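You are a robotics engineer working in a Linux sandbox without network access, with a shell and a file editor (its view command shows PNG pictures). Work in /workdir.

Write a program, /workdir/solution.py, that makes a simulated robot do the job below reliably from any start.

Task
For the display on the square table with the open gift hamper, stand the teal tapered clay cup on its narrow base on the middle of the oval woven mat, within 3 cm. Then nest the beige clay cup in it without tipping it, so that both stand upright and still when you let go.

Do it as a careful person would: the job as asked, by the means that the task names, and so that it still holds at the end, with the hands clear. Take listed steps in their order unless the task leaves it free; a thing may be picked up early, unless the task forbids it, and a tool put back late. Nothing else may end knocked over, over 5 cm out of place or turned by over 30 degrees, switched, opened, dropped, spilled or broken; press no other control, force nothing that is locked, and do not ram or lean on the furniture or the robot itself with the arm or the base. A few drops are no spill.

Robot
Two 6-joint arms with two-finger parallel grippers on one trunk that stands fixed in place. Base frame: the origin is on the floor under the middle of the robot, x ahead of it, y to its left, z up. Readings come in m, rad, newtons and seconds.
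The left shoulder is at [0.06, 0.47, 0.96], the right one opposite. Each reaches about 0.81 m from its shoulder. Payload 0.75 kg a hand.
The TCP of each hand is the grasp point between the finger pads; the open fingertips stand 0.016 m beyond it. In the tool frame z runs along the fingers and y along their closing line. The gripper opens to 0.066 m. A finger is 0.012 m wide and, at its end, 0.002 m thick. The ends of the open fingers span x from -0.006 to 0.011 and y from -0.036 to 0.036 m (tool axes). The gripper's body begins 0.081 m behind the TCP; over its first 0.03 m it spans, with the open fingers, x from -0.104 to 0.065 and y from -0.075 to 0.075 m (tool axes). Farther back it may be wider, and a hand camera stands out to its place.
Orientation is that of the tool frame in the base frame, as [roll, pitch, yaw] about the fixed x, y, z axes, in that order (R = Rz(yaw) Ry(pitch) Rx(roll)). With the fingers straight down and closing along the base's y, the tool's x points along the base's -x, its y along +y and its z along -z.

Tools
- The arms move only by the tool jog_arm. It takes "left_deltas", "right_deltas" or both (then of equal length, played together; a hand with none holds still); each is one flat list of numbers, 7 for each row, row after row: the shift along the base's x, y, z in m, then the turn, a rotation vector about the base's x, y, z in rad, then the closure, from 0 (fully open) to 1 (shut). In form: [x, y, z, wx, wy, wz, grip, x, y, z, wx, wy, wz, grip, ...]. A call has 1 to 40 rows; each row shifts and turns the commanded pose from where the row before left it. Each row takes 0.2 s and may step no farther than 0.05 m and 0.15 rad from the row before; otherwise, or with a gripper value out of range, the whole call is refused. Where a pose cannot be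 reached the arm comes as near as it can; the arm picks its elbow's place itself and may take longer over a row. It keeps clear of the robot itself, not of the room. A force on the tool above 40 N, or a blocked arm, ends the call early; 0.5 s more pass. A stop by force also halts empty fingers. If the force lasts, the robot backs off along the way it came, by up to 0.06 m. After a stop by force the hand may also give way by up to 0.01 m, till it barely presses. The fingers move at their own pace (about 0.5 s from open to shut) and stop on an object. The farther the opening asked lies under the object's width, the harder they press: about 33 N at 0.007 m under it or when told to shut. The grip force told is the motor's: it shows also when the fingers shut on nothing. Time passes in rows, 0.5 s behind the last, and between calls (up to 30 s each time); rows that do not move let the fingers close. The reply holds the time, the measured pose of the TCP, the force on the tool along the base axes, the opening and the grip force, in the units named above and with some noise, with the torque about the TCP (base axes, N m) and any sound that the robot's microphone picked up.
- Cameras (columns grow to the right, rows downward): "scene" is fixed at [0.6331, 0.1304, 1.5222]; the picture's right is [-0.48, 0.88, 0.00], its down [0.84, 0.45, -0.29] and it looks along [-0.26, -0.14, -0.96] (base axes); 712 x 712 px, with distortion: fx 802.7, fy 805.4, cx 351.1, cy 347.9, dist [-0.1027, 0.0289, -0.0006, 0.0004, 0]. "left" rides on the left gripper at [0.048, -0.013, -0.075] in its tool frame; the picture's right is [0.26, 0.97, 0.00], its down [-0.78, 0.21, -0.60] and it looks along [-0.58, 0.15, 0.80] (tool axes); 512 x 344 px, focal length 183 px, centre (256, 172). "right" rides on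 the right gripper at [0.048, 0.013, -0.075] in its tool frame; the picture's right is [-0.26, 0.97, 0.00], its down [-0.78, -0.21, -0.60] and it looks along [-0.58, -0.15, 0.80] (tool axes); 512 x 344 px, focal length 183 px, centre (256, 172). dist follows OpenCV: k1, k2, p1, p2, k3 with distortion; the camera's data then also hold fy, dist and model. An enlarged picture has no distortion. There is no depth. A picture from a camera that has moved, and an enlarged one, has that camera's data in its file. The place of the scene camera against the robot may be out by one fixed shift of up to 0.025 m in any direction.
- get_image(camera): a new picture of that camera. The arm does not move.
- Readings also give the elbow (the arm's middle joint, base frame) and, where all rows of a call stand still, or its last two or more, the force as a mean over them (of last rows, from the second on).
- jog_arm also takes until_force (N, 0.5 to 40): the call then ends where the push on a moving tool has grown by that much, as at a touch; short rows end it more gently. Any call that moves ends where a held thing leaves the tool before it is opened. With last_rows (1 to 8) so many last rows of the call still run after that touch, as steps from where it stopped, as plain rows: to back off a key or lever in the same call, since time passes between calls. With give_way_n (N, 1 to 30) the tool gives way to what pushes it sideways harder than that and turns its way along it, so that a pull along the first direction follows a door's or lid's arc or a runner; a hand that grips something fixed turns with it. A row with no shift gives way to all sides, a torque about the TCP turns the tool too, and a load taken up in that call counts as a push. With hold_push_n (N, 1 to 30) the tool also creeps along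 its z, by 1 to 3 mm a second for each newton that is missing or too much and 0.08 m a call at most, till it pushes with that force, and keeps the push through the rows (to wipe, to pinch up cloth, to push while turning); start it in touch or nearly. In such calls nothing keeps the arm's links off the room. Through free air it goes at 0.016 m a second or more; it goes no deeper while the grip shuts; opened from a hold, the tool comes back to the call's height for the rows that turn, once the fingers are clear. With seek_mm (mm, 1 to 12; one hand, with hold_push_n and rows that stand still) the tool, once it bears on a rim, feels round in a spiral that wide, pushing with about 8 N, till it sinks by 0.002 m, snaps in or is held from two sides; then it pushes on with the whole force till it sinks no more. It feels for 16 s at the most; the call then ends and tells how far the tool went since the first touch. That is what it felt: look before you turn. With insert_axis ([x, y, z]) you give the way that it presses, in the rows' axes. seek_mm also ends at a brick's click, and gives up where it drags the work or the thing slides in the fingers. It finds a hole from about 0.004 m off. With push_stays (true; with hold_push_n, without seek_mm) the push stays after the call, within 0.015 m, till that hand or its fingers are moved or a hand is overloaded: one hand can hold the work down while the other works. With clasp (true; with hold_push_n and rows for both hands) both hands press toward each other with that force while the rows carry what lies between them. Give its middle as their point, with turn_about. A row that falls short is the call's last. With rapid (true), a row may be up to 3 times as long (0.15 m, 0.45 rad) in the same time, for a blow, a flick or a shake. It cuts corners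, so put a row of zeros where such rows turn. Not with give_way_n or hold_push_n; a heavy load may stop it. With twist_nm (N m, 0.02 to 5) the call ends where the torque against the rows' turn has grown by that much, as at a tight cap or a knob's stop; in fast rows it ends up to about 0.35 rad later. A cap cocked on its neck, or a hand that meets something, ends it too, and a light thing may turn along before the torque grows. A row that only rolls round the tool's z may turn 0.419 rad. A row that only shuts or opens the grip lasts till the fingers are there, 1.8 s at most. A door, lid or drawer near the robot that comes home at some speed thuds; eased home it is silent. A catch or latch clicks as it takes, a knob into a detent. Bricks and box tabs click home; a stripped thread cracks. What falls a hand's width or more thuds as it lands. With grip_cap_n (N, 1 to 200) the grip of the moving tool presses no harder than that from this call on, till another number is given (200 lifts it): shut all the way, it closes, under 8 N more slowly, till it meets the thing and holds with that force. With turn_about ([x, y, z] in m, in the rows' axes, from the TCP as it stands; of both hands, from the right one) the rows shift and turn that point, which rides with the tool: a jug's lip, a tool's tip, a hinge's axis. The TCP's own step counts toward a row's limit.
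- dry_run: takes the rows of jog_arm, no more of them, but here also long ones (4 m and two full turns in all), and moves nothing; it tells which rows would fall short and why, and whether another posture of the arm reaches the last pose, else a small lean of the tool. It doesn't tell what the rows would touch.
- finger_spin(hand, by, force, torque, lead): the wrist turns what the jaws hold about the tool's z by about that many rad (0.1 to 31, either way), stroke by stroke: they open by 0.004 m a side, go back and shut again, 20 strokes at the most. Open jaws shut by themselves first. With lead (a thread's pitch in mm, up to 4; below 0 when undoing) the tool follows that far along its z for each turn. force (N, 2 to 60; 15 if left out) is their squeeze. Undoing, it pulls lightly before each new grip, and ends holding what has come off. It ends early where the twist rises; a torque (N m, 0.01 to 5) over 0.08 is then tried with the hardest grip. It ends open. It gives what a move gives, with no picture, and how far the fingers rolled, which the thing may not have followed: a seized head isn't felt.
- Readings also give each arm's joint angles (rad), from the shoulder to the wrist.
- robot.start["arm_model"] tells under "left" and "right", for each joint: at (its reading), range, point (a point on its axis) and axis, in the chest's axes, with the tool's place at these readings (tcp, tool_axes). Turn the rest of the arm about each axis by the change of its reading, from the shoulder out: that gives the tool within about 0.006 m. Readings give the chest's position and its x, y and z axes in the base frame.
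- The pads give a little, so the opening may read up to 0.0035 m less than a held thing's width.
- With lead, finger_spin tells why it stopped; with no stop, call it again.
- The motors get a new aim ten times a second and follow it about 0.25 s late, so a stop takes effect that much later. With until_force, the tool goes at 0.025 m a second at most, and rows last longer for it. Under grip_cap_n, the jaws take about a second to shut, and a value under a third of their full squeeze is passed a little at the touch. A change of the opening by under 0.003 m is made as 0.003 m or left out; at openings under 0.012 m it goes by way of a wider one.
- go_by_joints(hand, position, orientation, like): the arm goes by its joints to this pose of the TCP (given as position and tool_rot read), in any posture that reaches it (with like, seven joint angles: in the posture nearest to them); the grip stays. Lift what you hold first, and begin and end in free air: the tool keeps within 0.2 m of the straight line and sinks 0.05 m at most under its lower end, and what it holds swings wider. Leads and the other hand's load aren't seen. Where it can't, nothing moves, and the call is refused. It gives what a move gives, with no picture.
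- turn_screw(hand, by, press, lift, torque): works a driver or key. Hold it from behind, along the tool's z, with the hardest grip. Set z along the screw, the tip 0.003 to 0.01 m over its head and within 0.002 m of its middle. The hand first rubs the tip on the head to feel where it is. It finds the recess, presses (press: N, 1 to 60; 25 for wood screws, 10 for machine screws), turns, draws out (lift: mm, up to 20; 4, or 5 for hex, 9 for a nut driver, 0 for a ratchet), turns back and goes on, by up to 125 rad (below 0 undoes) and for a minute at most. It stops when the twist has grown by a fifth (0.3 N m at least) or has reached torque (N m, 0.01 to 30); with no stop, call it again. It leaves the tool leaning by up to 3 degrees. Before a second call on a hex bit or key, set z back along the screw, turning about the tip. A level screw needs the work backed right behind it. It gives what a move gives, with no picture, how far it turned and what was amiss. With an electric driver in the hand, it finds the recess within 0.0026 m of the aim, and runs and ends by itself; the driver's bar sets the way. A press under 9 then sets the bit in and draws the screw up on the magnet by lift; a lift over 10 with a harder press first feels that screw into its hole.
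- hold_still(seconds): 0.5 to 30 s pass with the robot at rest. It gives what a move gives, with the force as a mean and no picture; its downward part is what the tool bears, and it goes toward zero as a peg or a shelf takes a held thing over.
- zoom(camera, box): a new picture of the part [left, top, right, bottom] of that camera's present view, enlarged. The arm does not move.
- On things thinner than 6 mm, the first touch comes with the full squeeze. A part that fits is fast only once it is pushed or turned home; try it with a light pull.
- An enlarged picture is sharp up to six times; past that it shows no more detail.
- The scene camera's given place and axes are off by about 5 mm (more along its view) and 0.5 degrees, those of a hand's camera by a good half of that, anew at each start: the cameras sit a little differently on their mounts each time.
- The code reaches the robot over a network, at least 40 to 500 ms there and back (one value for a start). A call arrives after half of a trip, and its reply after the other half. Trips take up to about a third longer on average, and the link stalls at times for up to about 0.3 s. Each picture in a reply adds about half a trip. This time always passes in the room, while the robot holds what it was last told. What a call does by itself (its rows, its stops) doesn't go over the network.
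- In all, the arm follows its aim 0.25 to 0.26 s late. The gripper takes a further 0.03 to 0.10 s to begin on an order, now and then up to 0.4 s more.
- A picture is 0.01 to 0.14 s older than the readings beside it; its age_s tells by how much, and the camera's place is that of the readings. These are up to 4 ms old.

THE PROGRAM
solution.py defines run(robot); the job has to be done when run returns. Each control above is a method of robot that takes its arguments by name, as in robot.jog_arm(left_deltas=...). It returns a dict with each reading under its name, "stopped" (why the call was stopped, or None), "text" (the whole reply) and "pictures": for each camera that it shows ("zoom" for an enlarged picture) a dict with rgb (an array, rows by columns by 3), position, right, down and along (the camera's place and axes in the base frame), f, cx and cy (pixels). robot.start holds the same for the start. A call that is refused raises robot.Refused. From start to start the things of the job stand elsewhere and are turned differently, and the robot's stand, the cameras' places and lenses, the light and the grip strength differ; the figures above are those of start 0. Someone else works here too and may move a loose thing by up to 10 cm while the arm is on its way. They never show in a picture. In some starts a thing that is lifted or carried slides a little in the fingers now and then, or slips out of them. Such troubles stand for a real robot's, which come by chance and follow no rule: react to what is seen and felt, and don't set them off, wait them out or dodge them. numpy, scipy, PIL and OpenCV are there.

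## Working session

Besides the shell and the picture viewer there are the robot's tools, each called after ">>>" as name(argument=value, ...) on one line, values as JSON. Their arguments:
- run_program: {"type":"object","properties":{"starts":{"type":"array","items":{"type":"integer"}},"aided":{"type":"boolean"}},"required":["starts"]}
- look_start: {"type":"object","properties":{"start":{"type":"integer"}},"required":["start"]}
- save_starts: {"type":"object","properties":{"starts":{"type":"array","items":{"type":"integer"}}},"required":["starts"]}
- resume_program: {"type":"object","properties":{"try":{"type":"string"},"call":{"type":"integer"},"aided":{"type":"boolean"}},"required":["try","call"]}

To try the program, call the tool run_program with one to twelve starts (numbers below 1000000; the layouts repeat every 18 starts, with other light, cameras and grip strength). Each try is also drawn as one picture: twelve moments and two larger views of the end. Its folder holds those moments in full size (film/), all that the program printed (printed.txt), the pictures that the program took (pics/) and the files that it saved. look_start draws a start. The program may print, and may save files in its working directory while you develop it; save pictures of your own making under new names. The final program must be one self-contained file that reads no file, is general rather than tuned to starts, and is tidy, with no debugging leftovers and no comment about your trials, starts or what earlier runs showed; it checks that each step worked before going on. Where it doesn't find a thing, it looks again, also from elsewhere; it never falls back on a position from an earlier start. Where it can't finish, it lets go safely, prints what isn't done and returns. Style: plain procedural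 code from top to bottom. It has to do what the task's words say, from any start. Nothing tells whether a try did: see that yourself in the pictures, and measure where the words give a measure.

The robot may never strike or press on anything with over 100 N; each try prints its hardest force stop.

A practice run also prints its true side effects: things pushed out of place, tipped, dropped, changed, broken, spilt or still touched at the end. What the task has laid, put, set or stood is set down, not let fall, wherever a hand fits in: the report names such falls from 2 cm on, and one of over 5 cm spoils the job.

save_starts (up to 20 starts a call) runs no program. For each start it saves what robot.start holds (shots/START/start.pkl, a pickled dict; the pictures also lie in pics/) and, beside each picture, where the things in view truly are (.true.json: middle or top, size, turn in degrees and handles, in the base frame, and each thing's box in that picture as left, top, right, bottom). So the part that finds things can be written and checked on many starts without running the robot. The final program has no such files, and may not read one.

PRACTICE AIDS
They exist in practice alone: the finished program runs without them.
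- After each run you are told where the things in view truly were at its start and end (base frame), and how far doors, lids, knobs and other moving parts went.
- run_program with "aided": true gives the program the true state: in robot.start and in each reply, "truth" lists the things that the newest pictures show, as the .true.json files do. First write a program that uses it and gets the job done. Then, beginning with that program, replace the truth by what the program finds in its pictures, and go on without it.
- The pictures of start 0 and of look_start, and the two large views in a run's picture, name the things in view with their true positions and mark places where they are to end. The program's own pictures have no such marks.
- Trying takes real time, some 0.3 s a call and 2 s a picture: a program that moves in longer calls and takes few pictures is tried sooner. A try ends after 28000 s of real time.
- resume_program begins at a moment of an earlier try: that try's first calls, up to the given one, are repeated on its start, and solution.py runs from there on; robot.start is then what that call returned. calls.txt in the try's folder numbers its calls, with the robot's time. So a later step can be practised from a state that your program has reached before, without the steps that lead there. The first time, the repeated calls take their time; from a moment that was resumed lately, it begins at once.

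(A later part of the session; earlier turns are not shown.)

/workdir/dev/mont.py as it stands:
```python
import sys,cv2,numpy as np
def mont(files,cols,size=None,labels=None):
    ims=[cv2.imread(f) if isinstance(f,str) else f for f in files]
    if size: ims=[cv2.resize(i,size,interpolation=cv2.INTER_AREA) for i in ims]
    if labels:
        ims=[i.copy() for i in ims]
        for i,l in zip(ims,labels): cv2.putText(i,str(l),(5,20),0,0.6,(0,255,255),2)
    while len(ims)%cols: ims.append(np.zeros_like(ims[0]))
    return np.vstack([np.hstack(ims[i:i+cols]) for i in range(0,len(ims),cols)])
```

View /workdir/view/s0.png

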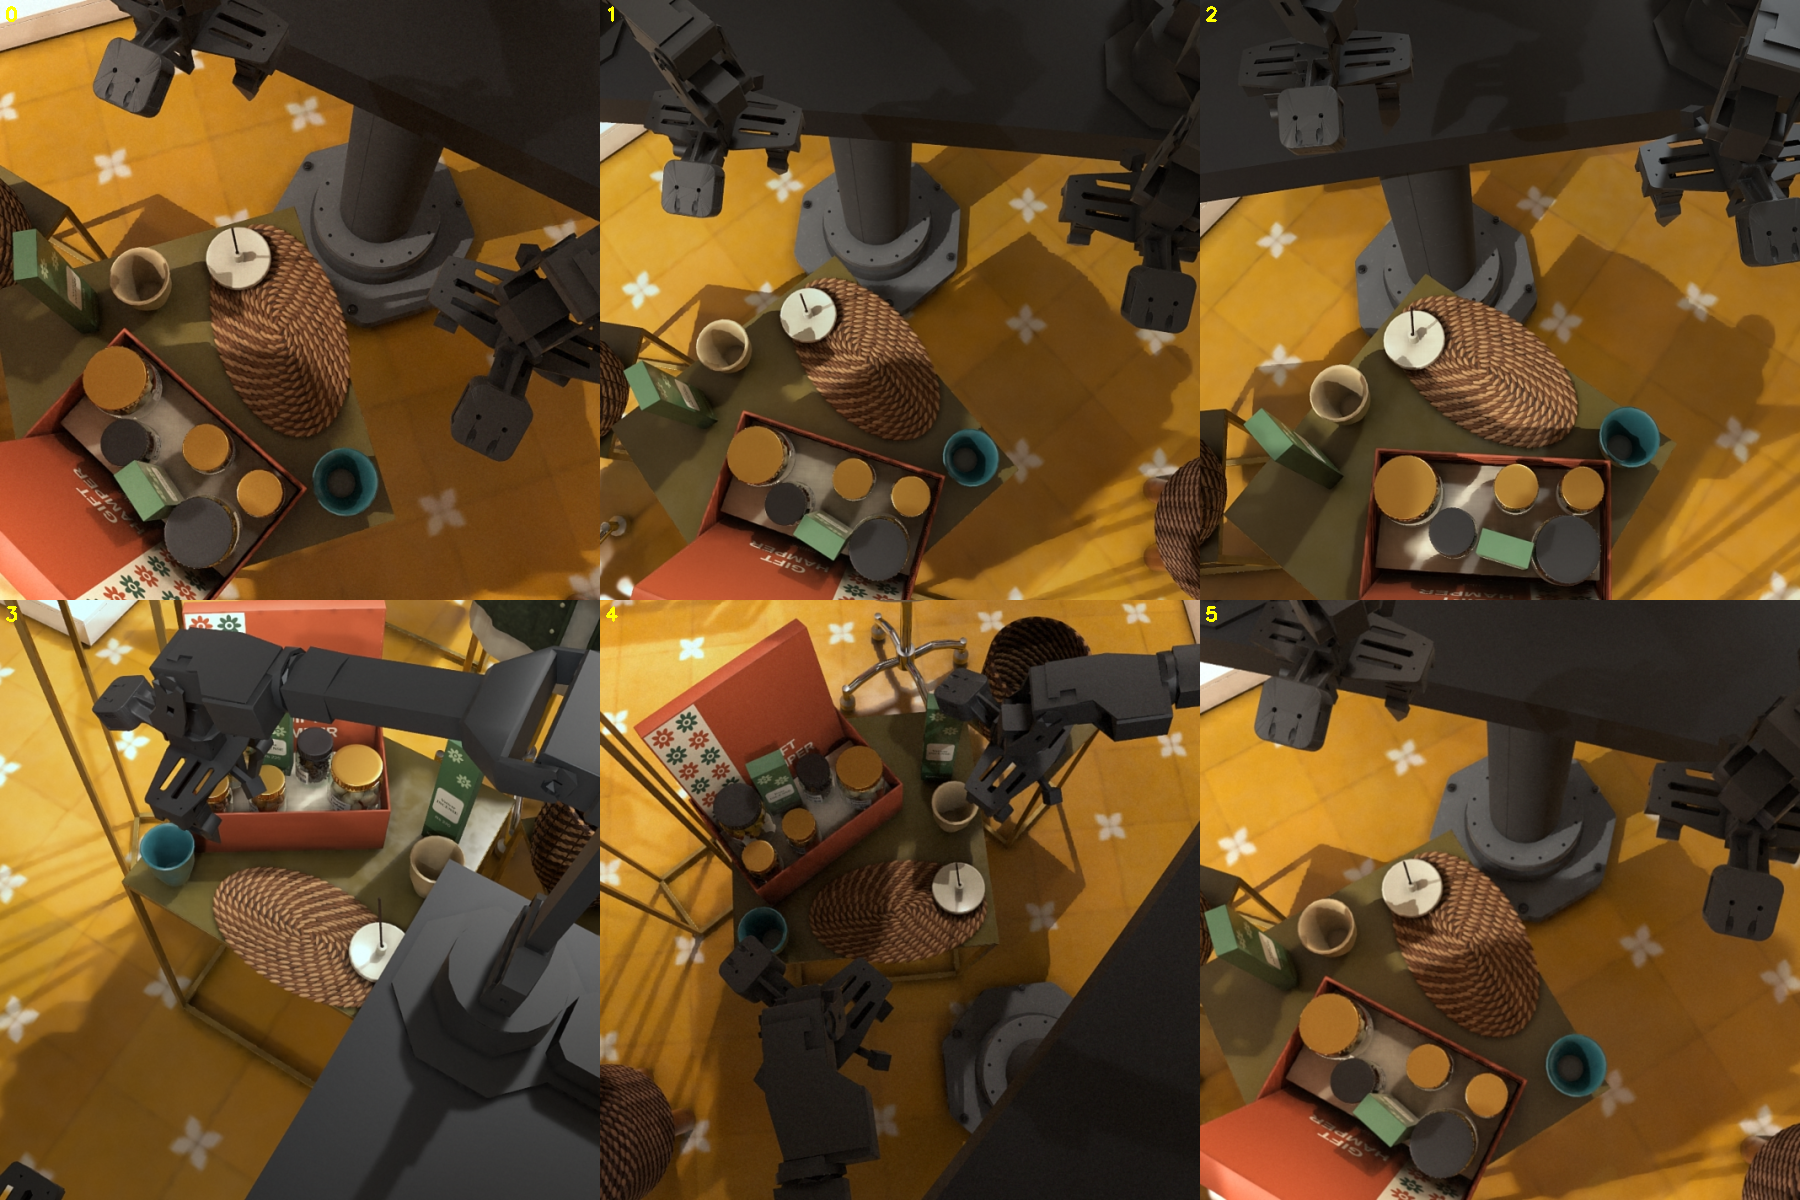

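View /workdir/view/s1.png

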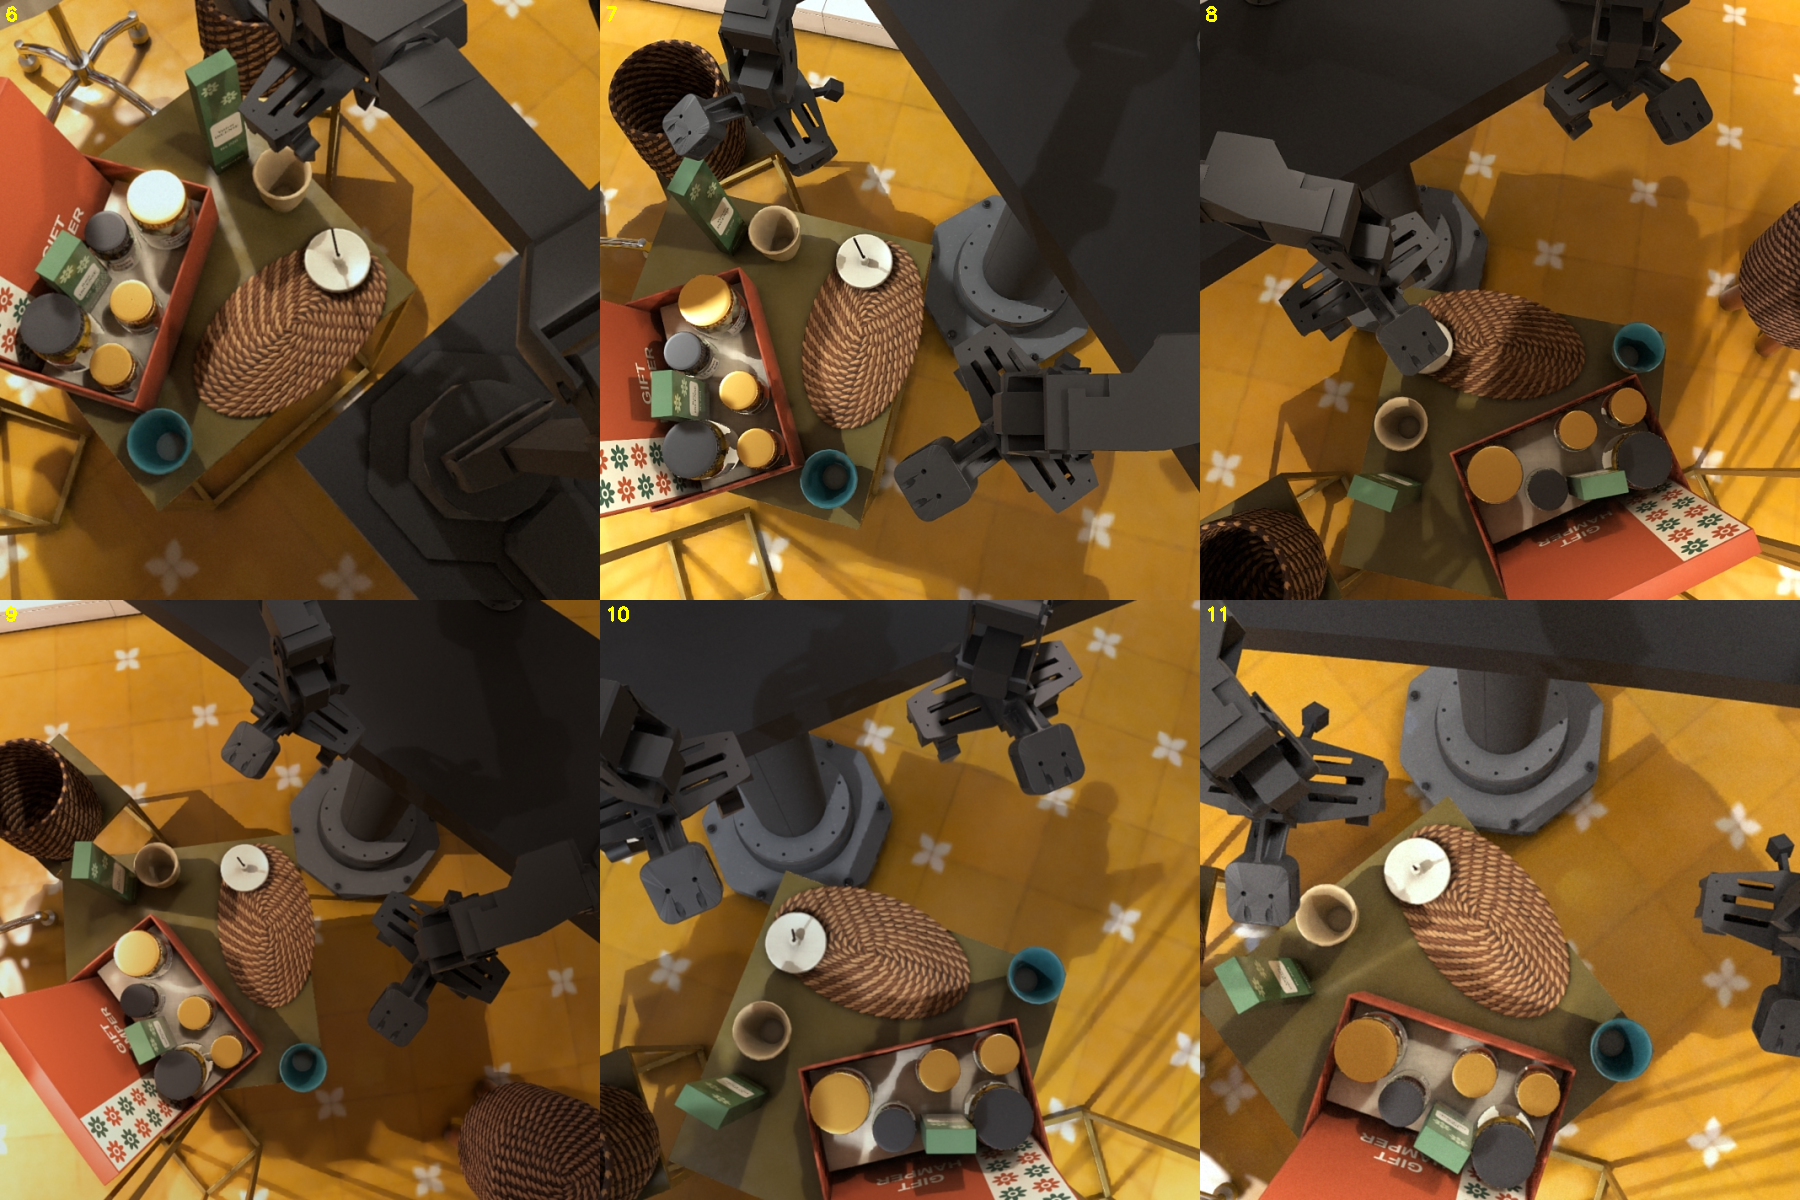

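View /workdir/view/s2.png

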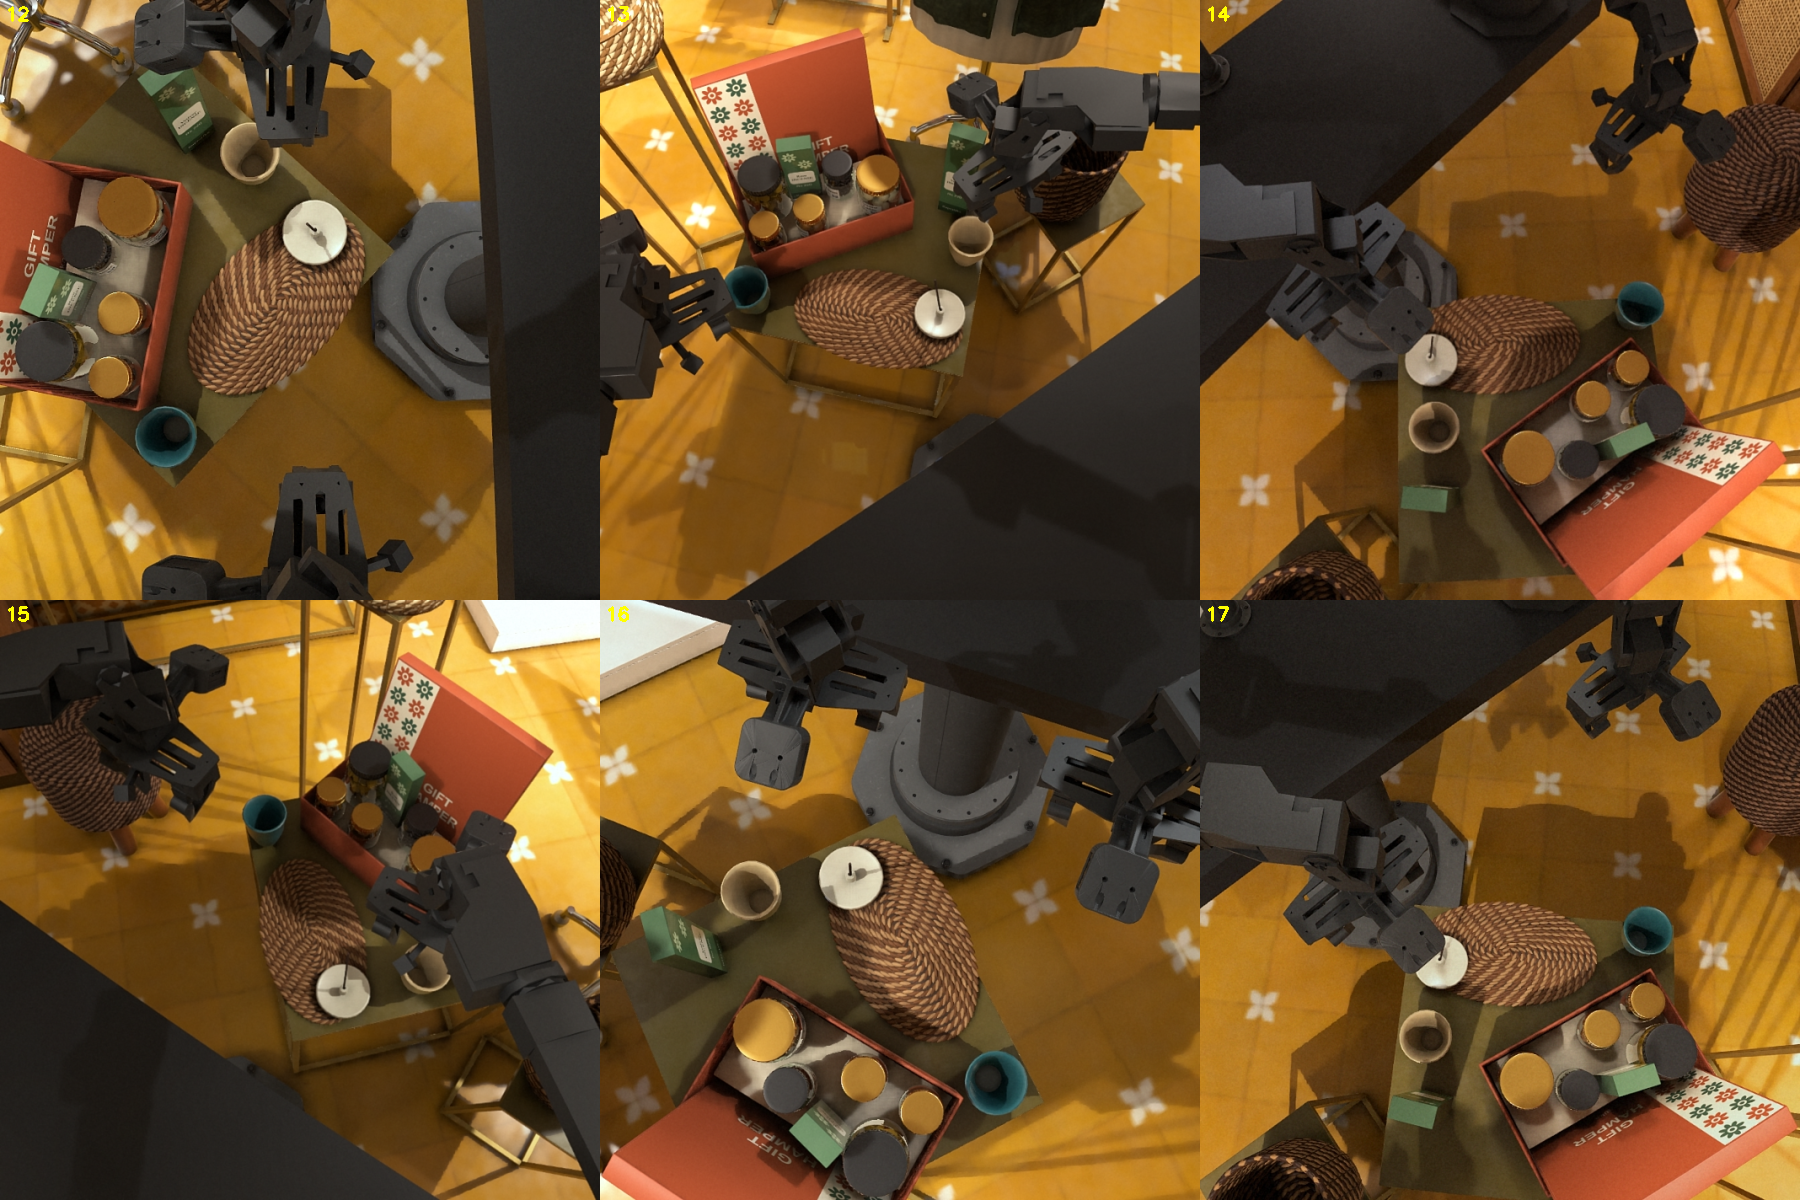

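```bash
cd /workdir; cat > dev/common.py <<'E'
import json,pickle,cv2,numpy as np,sys
sys.path.insert(0,'/workdir/dev')
from mont import mont
def load(i):
    d=pickle.load(open(f'/workdir/shots/{i}/start.pkl','rb'))
    th=[]
    for c in('scene','left','right'):
        for t in json.load(open(f'/workdir/shots/{i}/pics/000_{c}.true.json'))['things']:
            if not any(t['name']==o['name'] and t['centre']==o['centre'] for o in th): th.append(t)
    return d,th
def proj(p,P):
    P=np.atleast_2d(P)-p['position']
    x=P@p['right']/(P@p['along']); y=P@p['down']/(P@p['along'])
    if 'dist' in p:
        k1,k2,p1,p2,k3=p['dist']; r=x*x+y*y; g=1+k1*r+k2*r*r+k3*r**3
        x,y=x*g+2*p1*x*y+p2*(r+2*x*x), y*g+p1*(r+2*y*y)+2*p2*x*y
    return np.c_[p['cx']+p['f']*x,p['cy']+p.get('fy',p['f'])*y]
def circ(c,r,n=60):
    a=np.linspace(0,2*np.pi,n,endpoint=False)
    return np.c_[c[0]+r*np.cos(a),c[1]+r*np.sin(a),np.full(n,c[2])]
E
python3 - <<'E'
import sys; sys.path.insert(0,'dev')
from common import *
ims=[]
for i in range(18):
    d,th=load(i); p=d['pictures']['scene']
    for t in [t for t in th if t['name']=='clay cup']:
        c=np.array(t['centre']); c[2]=0.702
        u=proj(p,c)[0]; 
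        M=np.array([[3,0,100-3*u[0]],[0,3,100-3*u[1]]])
        im=cv2.warpAffine(p['rgb'][...,::-1].copy(),M,(200,200),flags=cv2.INTER_CUBIC)
        for q in proj(p,circ(c,0.038,30)): cv2.circle(im,(int(3*(q[0]-u[0])+100),int(3*(q[1]-u[1])+100)),1,(0,0,255),-1)
        ims.append(im)
ims=[]
for i in range(18):
    d,th=load(i); p=d['pictures']['scene']
    for t in [t for t in th if t['name']=='clay cup']:
        c=np.array(t['centre']); c[2]=0.702
        u=proj(p,c)[0]; s=2
        M=np.array([[s,0,110-s*u[0]],[0,s,110-s*u[1]]])
        im=cv2.warpAffine(p['rgb'][...,::-1].copy(),M,(220,220),flags=cv2.INTER_CUBIC)
        for q in proj(p,circ(c,0.038,30)): cv2.circle(im,(int(s*(q[0]-u[0])+110),int(s*(q[1]-u[1])+110)),1,(0,0,255),-1)
        ims.append(im)
cv2.imwrite('view/a.png',mont(ims,8,labels=[i//2 for i in range(36)]))
for i in range(18):
    d,th=load(i); p=d['pictures']['scene']; print(i,p['rgb'].shape,p['f'],p.get('dist'),p.get('model'),d['pictures']['left']['f'],d['pictures']['left']['rgb'].shape, d['pictures']['left'].keys())
E
```

```text
0 (712, 712, 3) 802.7 [-0.1027  0.0289 -0.0006  0.0004  0.    ] radial 183.2 (344, 512, 3) dict_keys(['position', 'right', 'down', 'along', 'f', 'cx', 'cy', 'age_s', 'rgb'])
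1 (712, 712, 3) 697.3 [-0.1027  0.0289 -0.0006  0.0004  0.    ] radial 183.2 (344, 512, 3) dict_keys(['position', 'right', 'down', 'along', 'f', 'cx', 'cy', 'age_s', 'rgb'])
2 (712, 712, 3) 761.7 [-0.1027  0.0289 -0.0006  0.0004  0.    ] radial 183.2 (344, 512, 3) dict_keys(['position', 'right', 'down', 'along', 'f', 'cx', 'cy', 'age_s', 'rgb'])
3 (712, 712, 3) 866.6 [-0.1027  0.0289 -0.0006  0.0004  0.    ] radial 183.2 (344, 512, 3) dict_keys(['position', 'right', 'down', 'along', 'f', 'cx', 'cy', 'age_s', 'rgb'])
4 (712, 712, 3) 652.4 [-0.1027  0.0289 -0.0006  0.0004  0.    ] radial 183.2 (344, 512, 3) dict_keys(['position', 'right', 'down', 'along', 'f', 'cx', 'cy', 'age_s', 'rgb'])
5 (712, 712, 3) 757.0 [-0.1027  0.0289 -0.0006  0.0004  0.    ] radial 183.2 (344, 512, 3) dict_keys(['position', 'right', 'down', 'along', 'f', 'cx', 'cy', 'age_s', 'rgb'])
6 (712, 712, 3) 866.6 [-0.1027  0.0289 -0.0006  0.0004  0.    ] radial 183.2 (344, 512, 3) dict_keys(['position', 'right', 'down', 'along', 'f', 'cx', 'cy', 'age_s', 'rgb'])
7 (712, 712, 3) 703.5 [-0.1027  0.0289 -0.0006  0.0004  0.    ] radial 183.2 (344, 512, 3) dict_keys(['position', 'right', 'down', 'along', 'f', 'cx', 'cy', 'age_s', 'rgb'])
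8 (712, 712, 3) 665.7 [-0.1027  0.0289 -0.0006  0.0004  0.    ] radial 183.2 (344, 512, 3) dict_keys(['position', 'right', 'down', 'along', 'f', 'cx', 'cy', 'age_s', 'rgb'])
9 (712, 712, 3) 609.7 [-0.1027  0.0289 -0.0006  0.0004  0.    ] radial 183.2 (344, 512, 3) dict_keys(['position', 'right', 'down', 'along', 'f', 'cx', 'cy', 'age_s', 'rgb'])
10 (712, 712, 3) 756.2 [-0.1027  0.0289 -0.0006  0.0004  0.    ] radial 183.2 (344, 512, 3) dict_keys(['position', 'right', 'down', 'along', 'f', 'cx', 'cy', 'age_s', 'rgb'])
11 (712, 712, 3) 829.5 [-0.1027  0.0289 -0.0006  0.0004  0.    ] radial 183.2 (344, 512, 3) dict_keys(['position', 'right', 'down', 'along', 'f', 'cx', 'cy', 'age_s', 'rgb'])
12 (712, 712, 3) 804.2 [-0.1027  0.0289 -0.0006  0.0004  0.    ] radial 183.2 (344, 512, 3) dict_keys(['position', 'right', 'down', 'along', 'f', 'cx', 'cy', 'age_s', 'rgb'])
13 (712, 712, 3) 624.3 [-0.1027  0.0289 -0.0006  0.0004  0.    ] radial 183.2 (344, 512, 3) dict_keys(['position', 'right', 'down', 'along', 'f', 'cx', 'cy', 'age_s', 'rgb'])
14 (712, 712, 3) 642.0 [-0.1027  0.0289 -0.0006  0.0004  0.    ] radial 183.2 (344, 512, 3) dict_keys(['position', 'right', 'down', 'along', 'f', 'cx', 'cy', 'age_s', 'rgb'])
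15 (712, 712, 3) 640.4 [-0.1027  0.0289 -0.0006  0.0004  0.    ] radial 183.2 (344, 512, 3) dict_keys(['position', 'right', 'down', 'along', 'f', 'cx', 'cy', 'age_s', 'rgb'])
16 (712, 712, 3) 809.9 [-0.1027  0.0289 -0.0006  0.0004  0.    ] radial 183.2 (344, 512, 3) dict_keys(['position', 'right', 'down', 'along', 'f', 'cx', 'cy', 'age_s', 'rgb'])
17 (712, 712, 3) 648.7 [-0.1027  0.0289 -0.0006  0.0004  0.    ] radial 183.2 (344, 512, 3) dict_keys(['position', 'right', 'down', 'along', 'f', 'cx', 'cy', 'age_s', 'rgb'])
```

View /workdir/view/a.png

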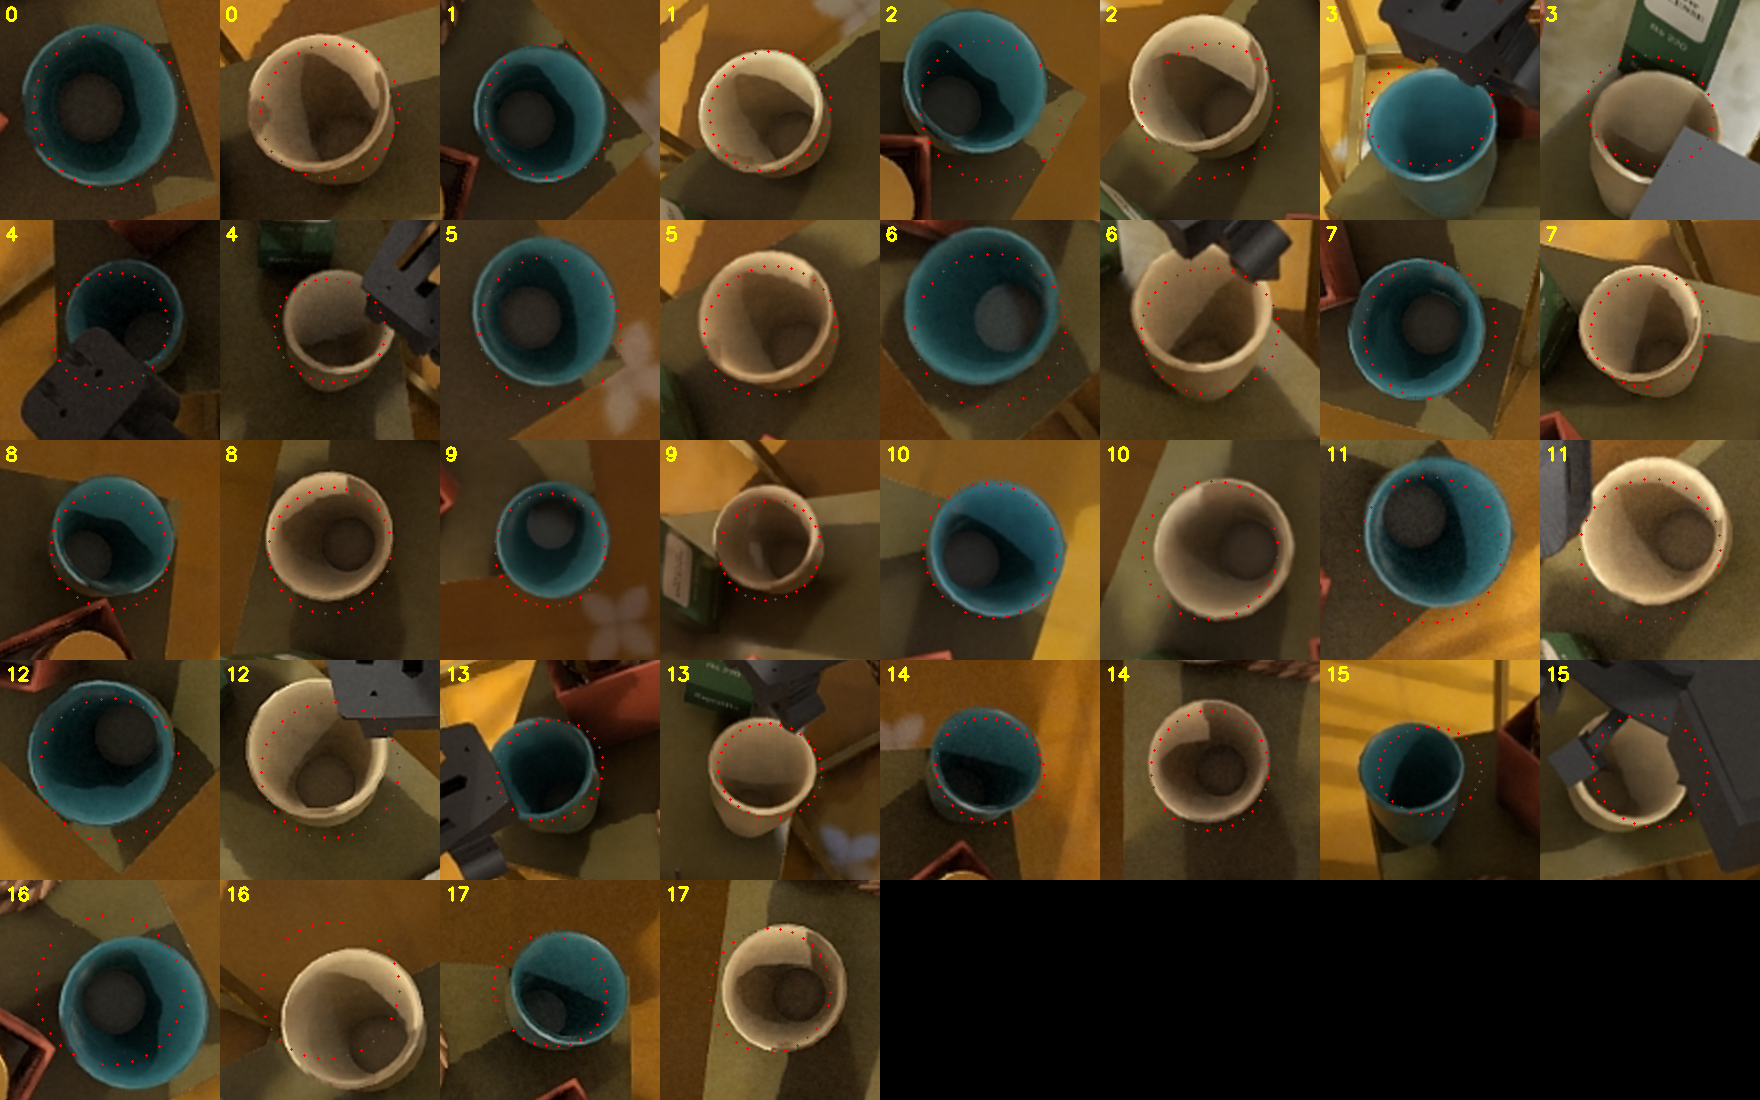

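```bash
cd /workdir; cat > solution.py <<'E'
import numpy as np, pickle, time
from scipy.spatial.transform import Rotation as Rot
LOG=[]
def pose(r,h): return np.array(r[h+'_position']), Rot.from_euler('xyz',r[h+'_tool_rot'])
def run(robot):
    r=robot.start
    cmd={h:pose(r,h) for h in('left','right')}
    def rec(tag,r):
        LOG.append((tag,r)); print(tag,list(r.get('pictures',{}).keys()),r['stopped'],r.get('clock'))
    def go(h,p,R,g=0,**k):
        p0,R0=cmd[h]; d=np.array(p)-p0; w=(R*R0.inv()).as_rotvec()
        n=int(max(np.linalg.norm(d)/0.03,np.linalg.norm(w)/0.12))+1
        rows=(list(d/n)+list(w/n)+[g])*n
        r=robot.jog_arm(**{h+'_deltas':[float(x) for x in rows]},**k); cmd[h]=(np.array(p),R)
        q,S=pose(r,h); print('  err',(q-p).round(4),np.degrees((S*R.inv()).as_rotvec()).round(2),r[h+'_contact_force'],r[h+'_joint angles'])
        rec('go',r); return r
    def pic(c):
        r=robot.get_image(camera=c); rec(c,r); return r
    def zoom(c,b):
        r=robot.zoom(camera=c,box=b); rec('zoom '+c,r); return r
    zoom('scene',[350,510,470,630]); zoom('scene',[107,270,227,390])
    down=Rot.from_matrix([[-1,0,0],[0,1,0],[0,0,-1]])
    def ori(yaw,tilt): return Rot.from_euler('z',yaw,degrees=True)*Rot.from_euler('y',-tilt,degrees=True)*down
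    r=go('left',cmd['left'][0],cmd['left'][1]); print(r['text'])
    r=go('left',cmd['left'][0],cmd['left'][1])
    go('left',[0.52,0.22,0.85],ori(-30,10)); pic('left')
    go('left',[0.54,0.21,0.78],ori(-30,10)); pic('left'); pic('scene')
    go('left',[0.56,0.20,0.74],ori(-30,10)); pic('left')
    r=robot.hold_still(seconds=1); print(r['text'])
    zoom('left',[128,86,384,258])
    go('left',[0.56,0.20,0.74],ori(-30,10),1); pic('left')
    go('left',[0.50,0.25,0.76],ori(-30,25),0)
    go('left',[0.50,0.25,0.68],ori(-35,35),0); pic('left'); zoom('left',[128,86,384,258]); pic('scene')
    go('left',[0.50,0.25,0.65],ori(-35,50),0); pic('left'); zoom('left',[128,86,384,258]); pic('scene')
    go('left',[0.45,0.25,0.85],ori(-30,10),0)
    go('right',[0.42,-0.22,0.88],ori(40,10)); pic('right')
    go('right',[0.43,-0.22,0.78],ori(40,20)); pic('right'); zoom('right',[128,86,384,258]); pic('scene')
    go('right',[0.40,-0.25,0.70],ori(40,35)); pic('right'); zoom('right',[128,86,384,258]); pic('scene')
    pickle.dump(LOG,open('log.pkl','wb'))
E
```

```text
(no output)
```

>>> run_program(starts=[0], aided=true)

```text
start 0: the program ran to its end; ended at 23 s after 35 calls; force stops 0; side effects: none; picture: runs/002_start0/film.png
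truly, at the start (base frame, m): clay cup middle [0.587, 0.177, 0.661], turned -135.0 degrees; oval woven mat middle [0.443, 0.007, 0.623], turned -135.0 degrees; clay cup middle [0.487, -0.17, 0.661], turned 137.0 degrees; agarbatti stick middle [0.393, -0.081, 0.712], turned -135.0 degrees; snack jar middle [0.645, 0.097, 0.717], turned -170.0 degrees; incense box middle [0.552, -0.233, 0.737], turned -143.0 degrees; incense holder middle [0.387, -0.087, 0.641], turned -135.0 degrees; snack jar middle [0.631, 0.021, 0.718], turned -162.0 degrees; snack jar middle [0.614, -0.106, 0.726], turned -146.0 degrees; snack jar middle [0.709, 0.063, 0.736], turned -178.0 degrees; incense box middle [0.699, -0.004, 0.756], turned -115.0 degrees; spice jar middle [0.67, -0.059, 0.725], turned -154.0 degrees; hamper insert middle [0.657, -0.015, 0.654], turned -102.0 degrees; hamper box middle [0.683, -0.021, 0.672], turned -102.0 degrees
truly, at the end (base frame, m): clay cup middle [0.587, 0.177, 0.661], turned -135.0 degrees; oval woven mat middle [0.443, 0.007, 0.623], turned -135.0 degrees; clay cup middle [0.487, -0.17, 0.661], turned 137.0 degrees; incense box middle [0.552, -0.233, 0.737], turned -143.0 degrees; agarbatti stick middle [0.393, -0.081, 0.712], turned -135.0 degrees; incense holder middle [0.387, -0.087, 0.641], turned -135.0 degrees; snack jar middle [0.645, 0.097, 0.717], turned -170.0 degrees; snack jar middle [0.614, -0.106, 0.726], turned -146.0 degrees; snack jar middle [0.631, 0.021, 0.718], turned -162.0 degrees; snack jar middle [0.709, 0.063, 0.736], turned -178.0 degrees; spice jar middle [0.67, -0.059, 0.725], turned -154.0 degrees; hamper insert middle [0.657, -0.015, 0.654], turned -102.0 degrees; display table middle [0.594, -0.059, 0.31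], turned -135.0 degrees; incense box middle [0.699, -0.004, 0.756], turned -115.0 degrees; hamper box middle [0.683, -0.021, 0.672], turned -102.0 degrees; deep basket middle [0.534, -0.527, 0.562], turned -135.0 degrees
7, 0.857, -0.042]
go [] None 5.0
left ['left'] None None
scene ['scene'] None None
  err [-0.0045  0.001   0.0017] [-0.26  0.52 -0.08] [-18.8, 9.2, 5.7] [0.492, 0.918, 0.0, 1.203, 0.017, 0.853, -0.042]
go [] None 6.5
left ['left'] None None
clock: 8.3
left_position: [0.5566, 0.2003, 0.7417]
left_tool_rot: [-3.133, 0.173, 2.618]
left_contact_force: [-16.9, 8.7, 6.0]
left_mean force: [-17.68, 9.0, 5.97]
left_torque: [0.19, 0.25, -0.03]
left_grip_width: 0.066
left_grasp_force: 0.1
left_joint angles: [0.492, 0.92, 0.0, 1.197, 0.017, 0.853, -0.042]
left_elbow: [0.3021, 0.3401, 1.0939]
right_position: [0.337, -0.1087, 0.9746]
right_tool_rot: [-3.131, -0.007, -3.141]
right_contact_force: [-1.3, -2.0, -1.1]
right_mean force: [-1.81, -2.44, -1.11]
right_torque: [0.07, -0.16, 0.04]
right_grip_width: 0.066
right_grasp_force: 0.1
right_joint angles: [0.916, 0.36, 0.0, 1.363, 0.0, 1.431, 0.915]
right_elbow: [0.158, -0.3422, 1.22]
chest position: [-0.0002, -0.0002, 0.96]
chest axes: [[1.0, 0.0, 0.0], [0.0, 1.0, 0.0], [0.0, 0.0, 1.0]]
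zoom left ['zoom'] None None
  err [-0.0031  0.      0.0017] [-0.38  0.32 -0.08] [-19.4, 9.0, 5.7] [0.492, 0.922, 0.0, 1.196, 0.019, 0.853, -0.044]
go [] None 9.7
left ['left'] None None
  err [-0.0051  0.0012 -0.013 ] [ 0.2   1.96 -0.59] [13.7, -7.3, -9.1] [0.447, 0.628, 0.0, 1.854, 0.18, 0.264, -0.25]
go [] None 11.1
  err [-0.0009 -0.0012  0.0055] [-0.49 -0.16 -0.55] [3.5, -3.2, 4.6] [0.417, 0.812, 0.0, 1.92, 2.583, 0.23, -2.758]
go [] None 13.0
left ['left'] None None
zoom left ['zoom'] None None
scene ['scene'] None None
  err [ 0.     -0.002   0.0075] [-0.68 -0.04 -0.63] [4.7, -2.9, 4.9] [0.394, 0.976, 0.0, 1.963, 2.855, 0.684, -3.056]
go [] None 14.8
left ['left'] None None
zoom left ['zoom'] None None
scene ['scene'] None None
  err [ 0.02    0.0036 -0.1208] [-12.29 -16.91  -2.71] [10.1, -4.4, -13.3] [0.447, 0.63, 0.0, 2.035, 2.105, 0.105, -2.204]
go [] None 16.9
  err [-0.0028  0.0008 -0.0023] [-0.01  1.38 -0.06] [11.6, 7.7, 0.9] [0.599, 0.309, 0.0, 1.796, 0.04, 0.885, -0.122]
go [] None 18.8
right ['right'] None None
  err [-0.0013  0.0017  0.0092] [0.9  0.24 0.39] [3.5, 2.8, 5.1] [0.572, 0.447, 0.0, 1.99, 0.171, 0.36, -0.281]
go [] None 20.4
right ['right'] None None
zoom right ['zoom'] None None
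scene ['scene'] None None
  err [0.0174 0.0208 0.056 ] [-4.87  6.75  1.28] [2.3, 0.7, 2.9] [0.553, 0.496, 0.0, 2.133, 0.998, 0.103, -1.14]
go [] None 22.1
right ['right'] None None
zoom right ['zoom'] None None
scene ['scene'] None None
```

```bash
cd /workdir; ls runs/002_start0 runs/002_start0/pics; head -c 3500 runs/002_start0/printed.txt; cat runs/002_start0/calls.txt
```

```text
runs/002_start0:
calls.txt
film
film.png
log.pkl
pics
printed.txt
solution.py

runs/002_start0/pics:
000_left.json
000_left.png
000_right.json
000_right.png
000_scene.json
000_scene.png
001_zoom.json
001_zoom.png
002_zoom.json
002_zoom.png
006_left.json
006_left.png
009_left.json
009_left.png
010_scene.json
010_scene.png
012_left.json
012_left.png
014_zoom.json
014_zoom.png
016_left.json
016_left.png
020_left.json
020_left.png
021_zoom.json
021_zoom.png
022_scene.json
022_scene.png
024_left.json
024_left.png
025_zoom.json
025_zoom.png
026_scene.json
026_scene.png
029_right.json
029_right.png
032_right.json
032_right.png
033_zoom.json
033_zoom.png
034_scene.json
034_scene.png
036_right.json
036_right.png
037_zoom.json
037_zoom.png
038_scene.json
038_scene.png
zoom scene ['zoom'] None None
zoom scene ['zoom'] None None
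  err [ 0.0001 -0.0001  0.0001] [0. 0. 0.] [-2.5, 0.9, -0.8] [0.588, 0.351, 0.0, 1.566, 0.002, 1.236, 0.586]
go [] None 1.2
clock: 1.2
left_position: [0.4251, 0.2263, 0.92]
left_tool_rot: [3.137, -0.01, -3.142]
left_contact_force: [-2.5, 0.9, -0.8]
left_mean force: [-2.46, 1.71, -1.46]
left_torque: [-0.15, -0.22, 0.03]
left_grip_width: 0.066
left_grasp_force: 0.0
left_joint angles: [0.588, 0.351, 0.0, 1.566, 0.002, 1.236, 0.586]
left_elbow: [0.1919, 0.382, 1.2211]
right_position: [0.3369, -0.1089, 0.9744]
right_tool_rot: [-3.131, -0.007, -3.141]
right_contact_force: [-2.0, -5.0, -1.3]
right_mean force: [-2.82, -3.87, -1.99]
right_torque: [0.16, -0.21, 0.03]
right_grip_width: 0.066
right_grasp_force: 0.0
right_joint angles: [0.916, 0.36, 0.0, 1.365, 0.0, 1.431, 0.915]
right_elbow: [0.158, -0.3422, 1.22]
left joints allow a turn about the tool's z of: [3.491, -2.443]
chest position: [-0.0002, -0.0002, 0.96]
chest axes: [[1.0, 0.0, 0.0], [0.0, 1.0, 0.0], [0.0, 0.0, 1.0]]
  err [ 0.0001 -0.0001  0.0001] [0. 0. 0.] [-2.1, 2.1, -1.7] [0.588, 0.351, 0.0, 1.566, 0.002, 1.237, 0.586]
go [] None 2.0
  err [-0.0041 -0.0002  0.0037] [-0.18  0.54  0.04] [-15.3, 8.0, 1.5] [0.497, 0.583, 0.0, 1.424, 0.014, 0.967, -0.033]
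go [] None 3.6
left ['left'] None None
  err [-0.0057  0.0022  0.0036] [-0.26  0.52 -0.08] [-16.2, 9.0, 5.7] [0.492, 0.761, 0.0, 1.356, 0.017, 0.857, -0.042]
go [] None 5.0
left ['left'] None None
scene ['scene'] None None
  err [-0.0045  0.001   0.0017] [-0.26  0.52 -0.08] [-18.8, 9.2, 5.7] [0.492, 0.918, 0.0, 1.203, 0.017, 0.853, -0.042]
go [] None 6.5
left ['left'] None None
clock: 8.3
left_position: [0.5566, 0.2003, 0.7417]
left_tool_rot: [-3.133, 0.173, 2.618]
left_contact_force: [-16.9, 8.7, 6.0]
left_mean force: [-17.68, 9.0, 5.97]
left_torque: [0.19, 0.25, -0.03]
left_grip_width: 0.066
left_grasp_force: 0.1
left_joint angles: [0.492, 0.92, 0.0, 1.197, 0.017, 0.853, -0.042]
left_elbow: [0.3021, 0.3401, 1.0939]
right_position: [0.337, -0.1087, 0.9746]
right_tool_rot: [-3.131, -0.007, -3.141]
right_contact_force: [-1.3, -2.0, -1.1]
right_mean force: [-1.81, -2.44, -1.11]
right_torque: [0.07, -0.16, 0.04]
right_grip_width: 0.066
right_grasp_force: 0.1
right_joint angles: [0.916, 0.36, 0.0, 1.363, 0.0, 1.431, 0.915]
right_elbow: [0.158, -0.3422, 1.22]
chest position: [-0.0002, -0.0002, 0.96]
chest axes: [[1.0, 0.0, 0.0], [0.0, 1.0, 0.0], [0.0, 0.0, 1.0]]
zoom left ['zoom'] None None
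  err [-0.0031  0.      0.0017] [-0.38  0.32 -0.08] [-19.4, 9.0, 5.7] [0.492, 0.922, 0.0, 1.196, 0.019, 0.853, -0.044]
go [] None 9.7
left ['left'] None None
  err [-0.0051  0.0012 -0.013 ] [ 0.2   1.96 -0.59] [13.7, -7.3, -9.1] [0.447, 0.628, 0.0, 1.854, 0.18, 0.264, -0.25]
go [] None 11.1
  err [-0.0009 -0.0012  0.0055] [-0.49 -0.16 -0.55] [3.5, -3.2, 4.6] [0.417, 0.812, 0.0, 1.92, 2.583, 0.23, -2.758]
go [] None 13.0
left ['left'] None None
zoom left ['zoom'] None None
scene ['scene'] None None
  err [ 0.     -0.002   0.0075] [-0.68 -0.04 -0.63] [4.7, -2.9, 4.9] [0.394, 0.976, 0.0, 1.963, 2.855, 0.684, -3.056]
go [] None 14.8
left ['left'] None None
zoom left ['zoom'] None None
scene ['scene'] None None
  err [ 0.02    0.0036 -0.1208] [-12.29 -16.91  -2.71] [10.1, -4.4, -13.3] [0.447, 0.63, 0.0, 2.035, 2.105, 0.105, -2.204]
go [] None 16.9
  err [-0.0028  0.0008 -0.0023] [-0.01  1.38 -0.06] [11.6, 7.7, 0.9] [0.599, 0.309, 0.0, 1.796, 0.04, 0.885, -0.122]
go [] None 18.8
right ['right'] None 1 0.1 s zoom
2 0.3 s zoom
3 1.2 s jog_arm
4 2.0 s jog_arm
5 3.6 s jog_arm
6 3.8 s get_image
7 5.0 s jog_arm
8 5.2 s get_image
9 5.3 s get_image
10 6.5 s jog_arm
11 6.6 s get_image
12 8.3 s hold_still
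13 8.4 s zoom
14 9.7 s jog_arm
15 9.8 s get_image
16 11.1 s jog_arm
17 13.0 s jog_arm
18 13.2 s get_image
19 13.3 s zoom
20 13.5 s get_image
21 14.8 s jog_arm
22 14.9 s get_image
23 15.1 s zoom
24 15.3 s get_image
25 16.9 s jog_arm
26 18.8 s jog_arm
27 18.9 s get_image
28 20.4 s jog_arm
29 20.5 s get_image
30 20.7 s zoom
31 20.9 s get_image
32 22.1 s jog_arm
33 22.2 s get_image
34 22.4 s zoom
35 22.6 s get_image
```

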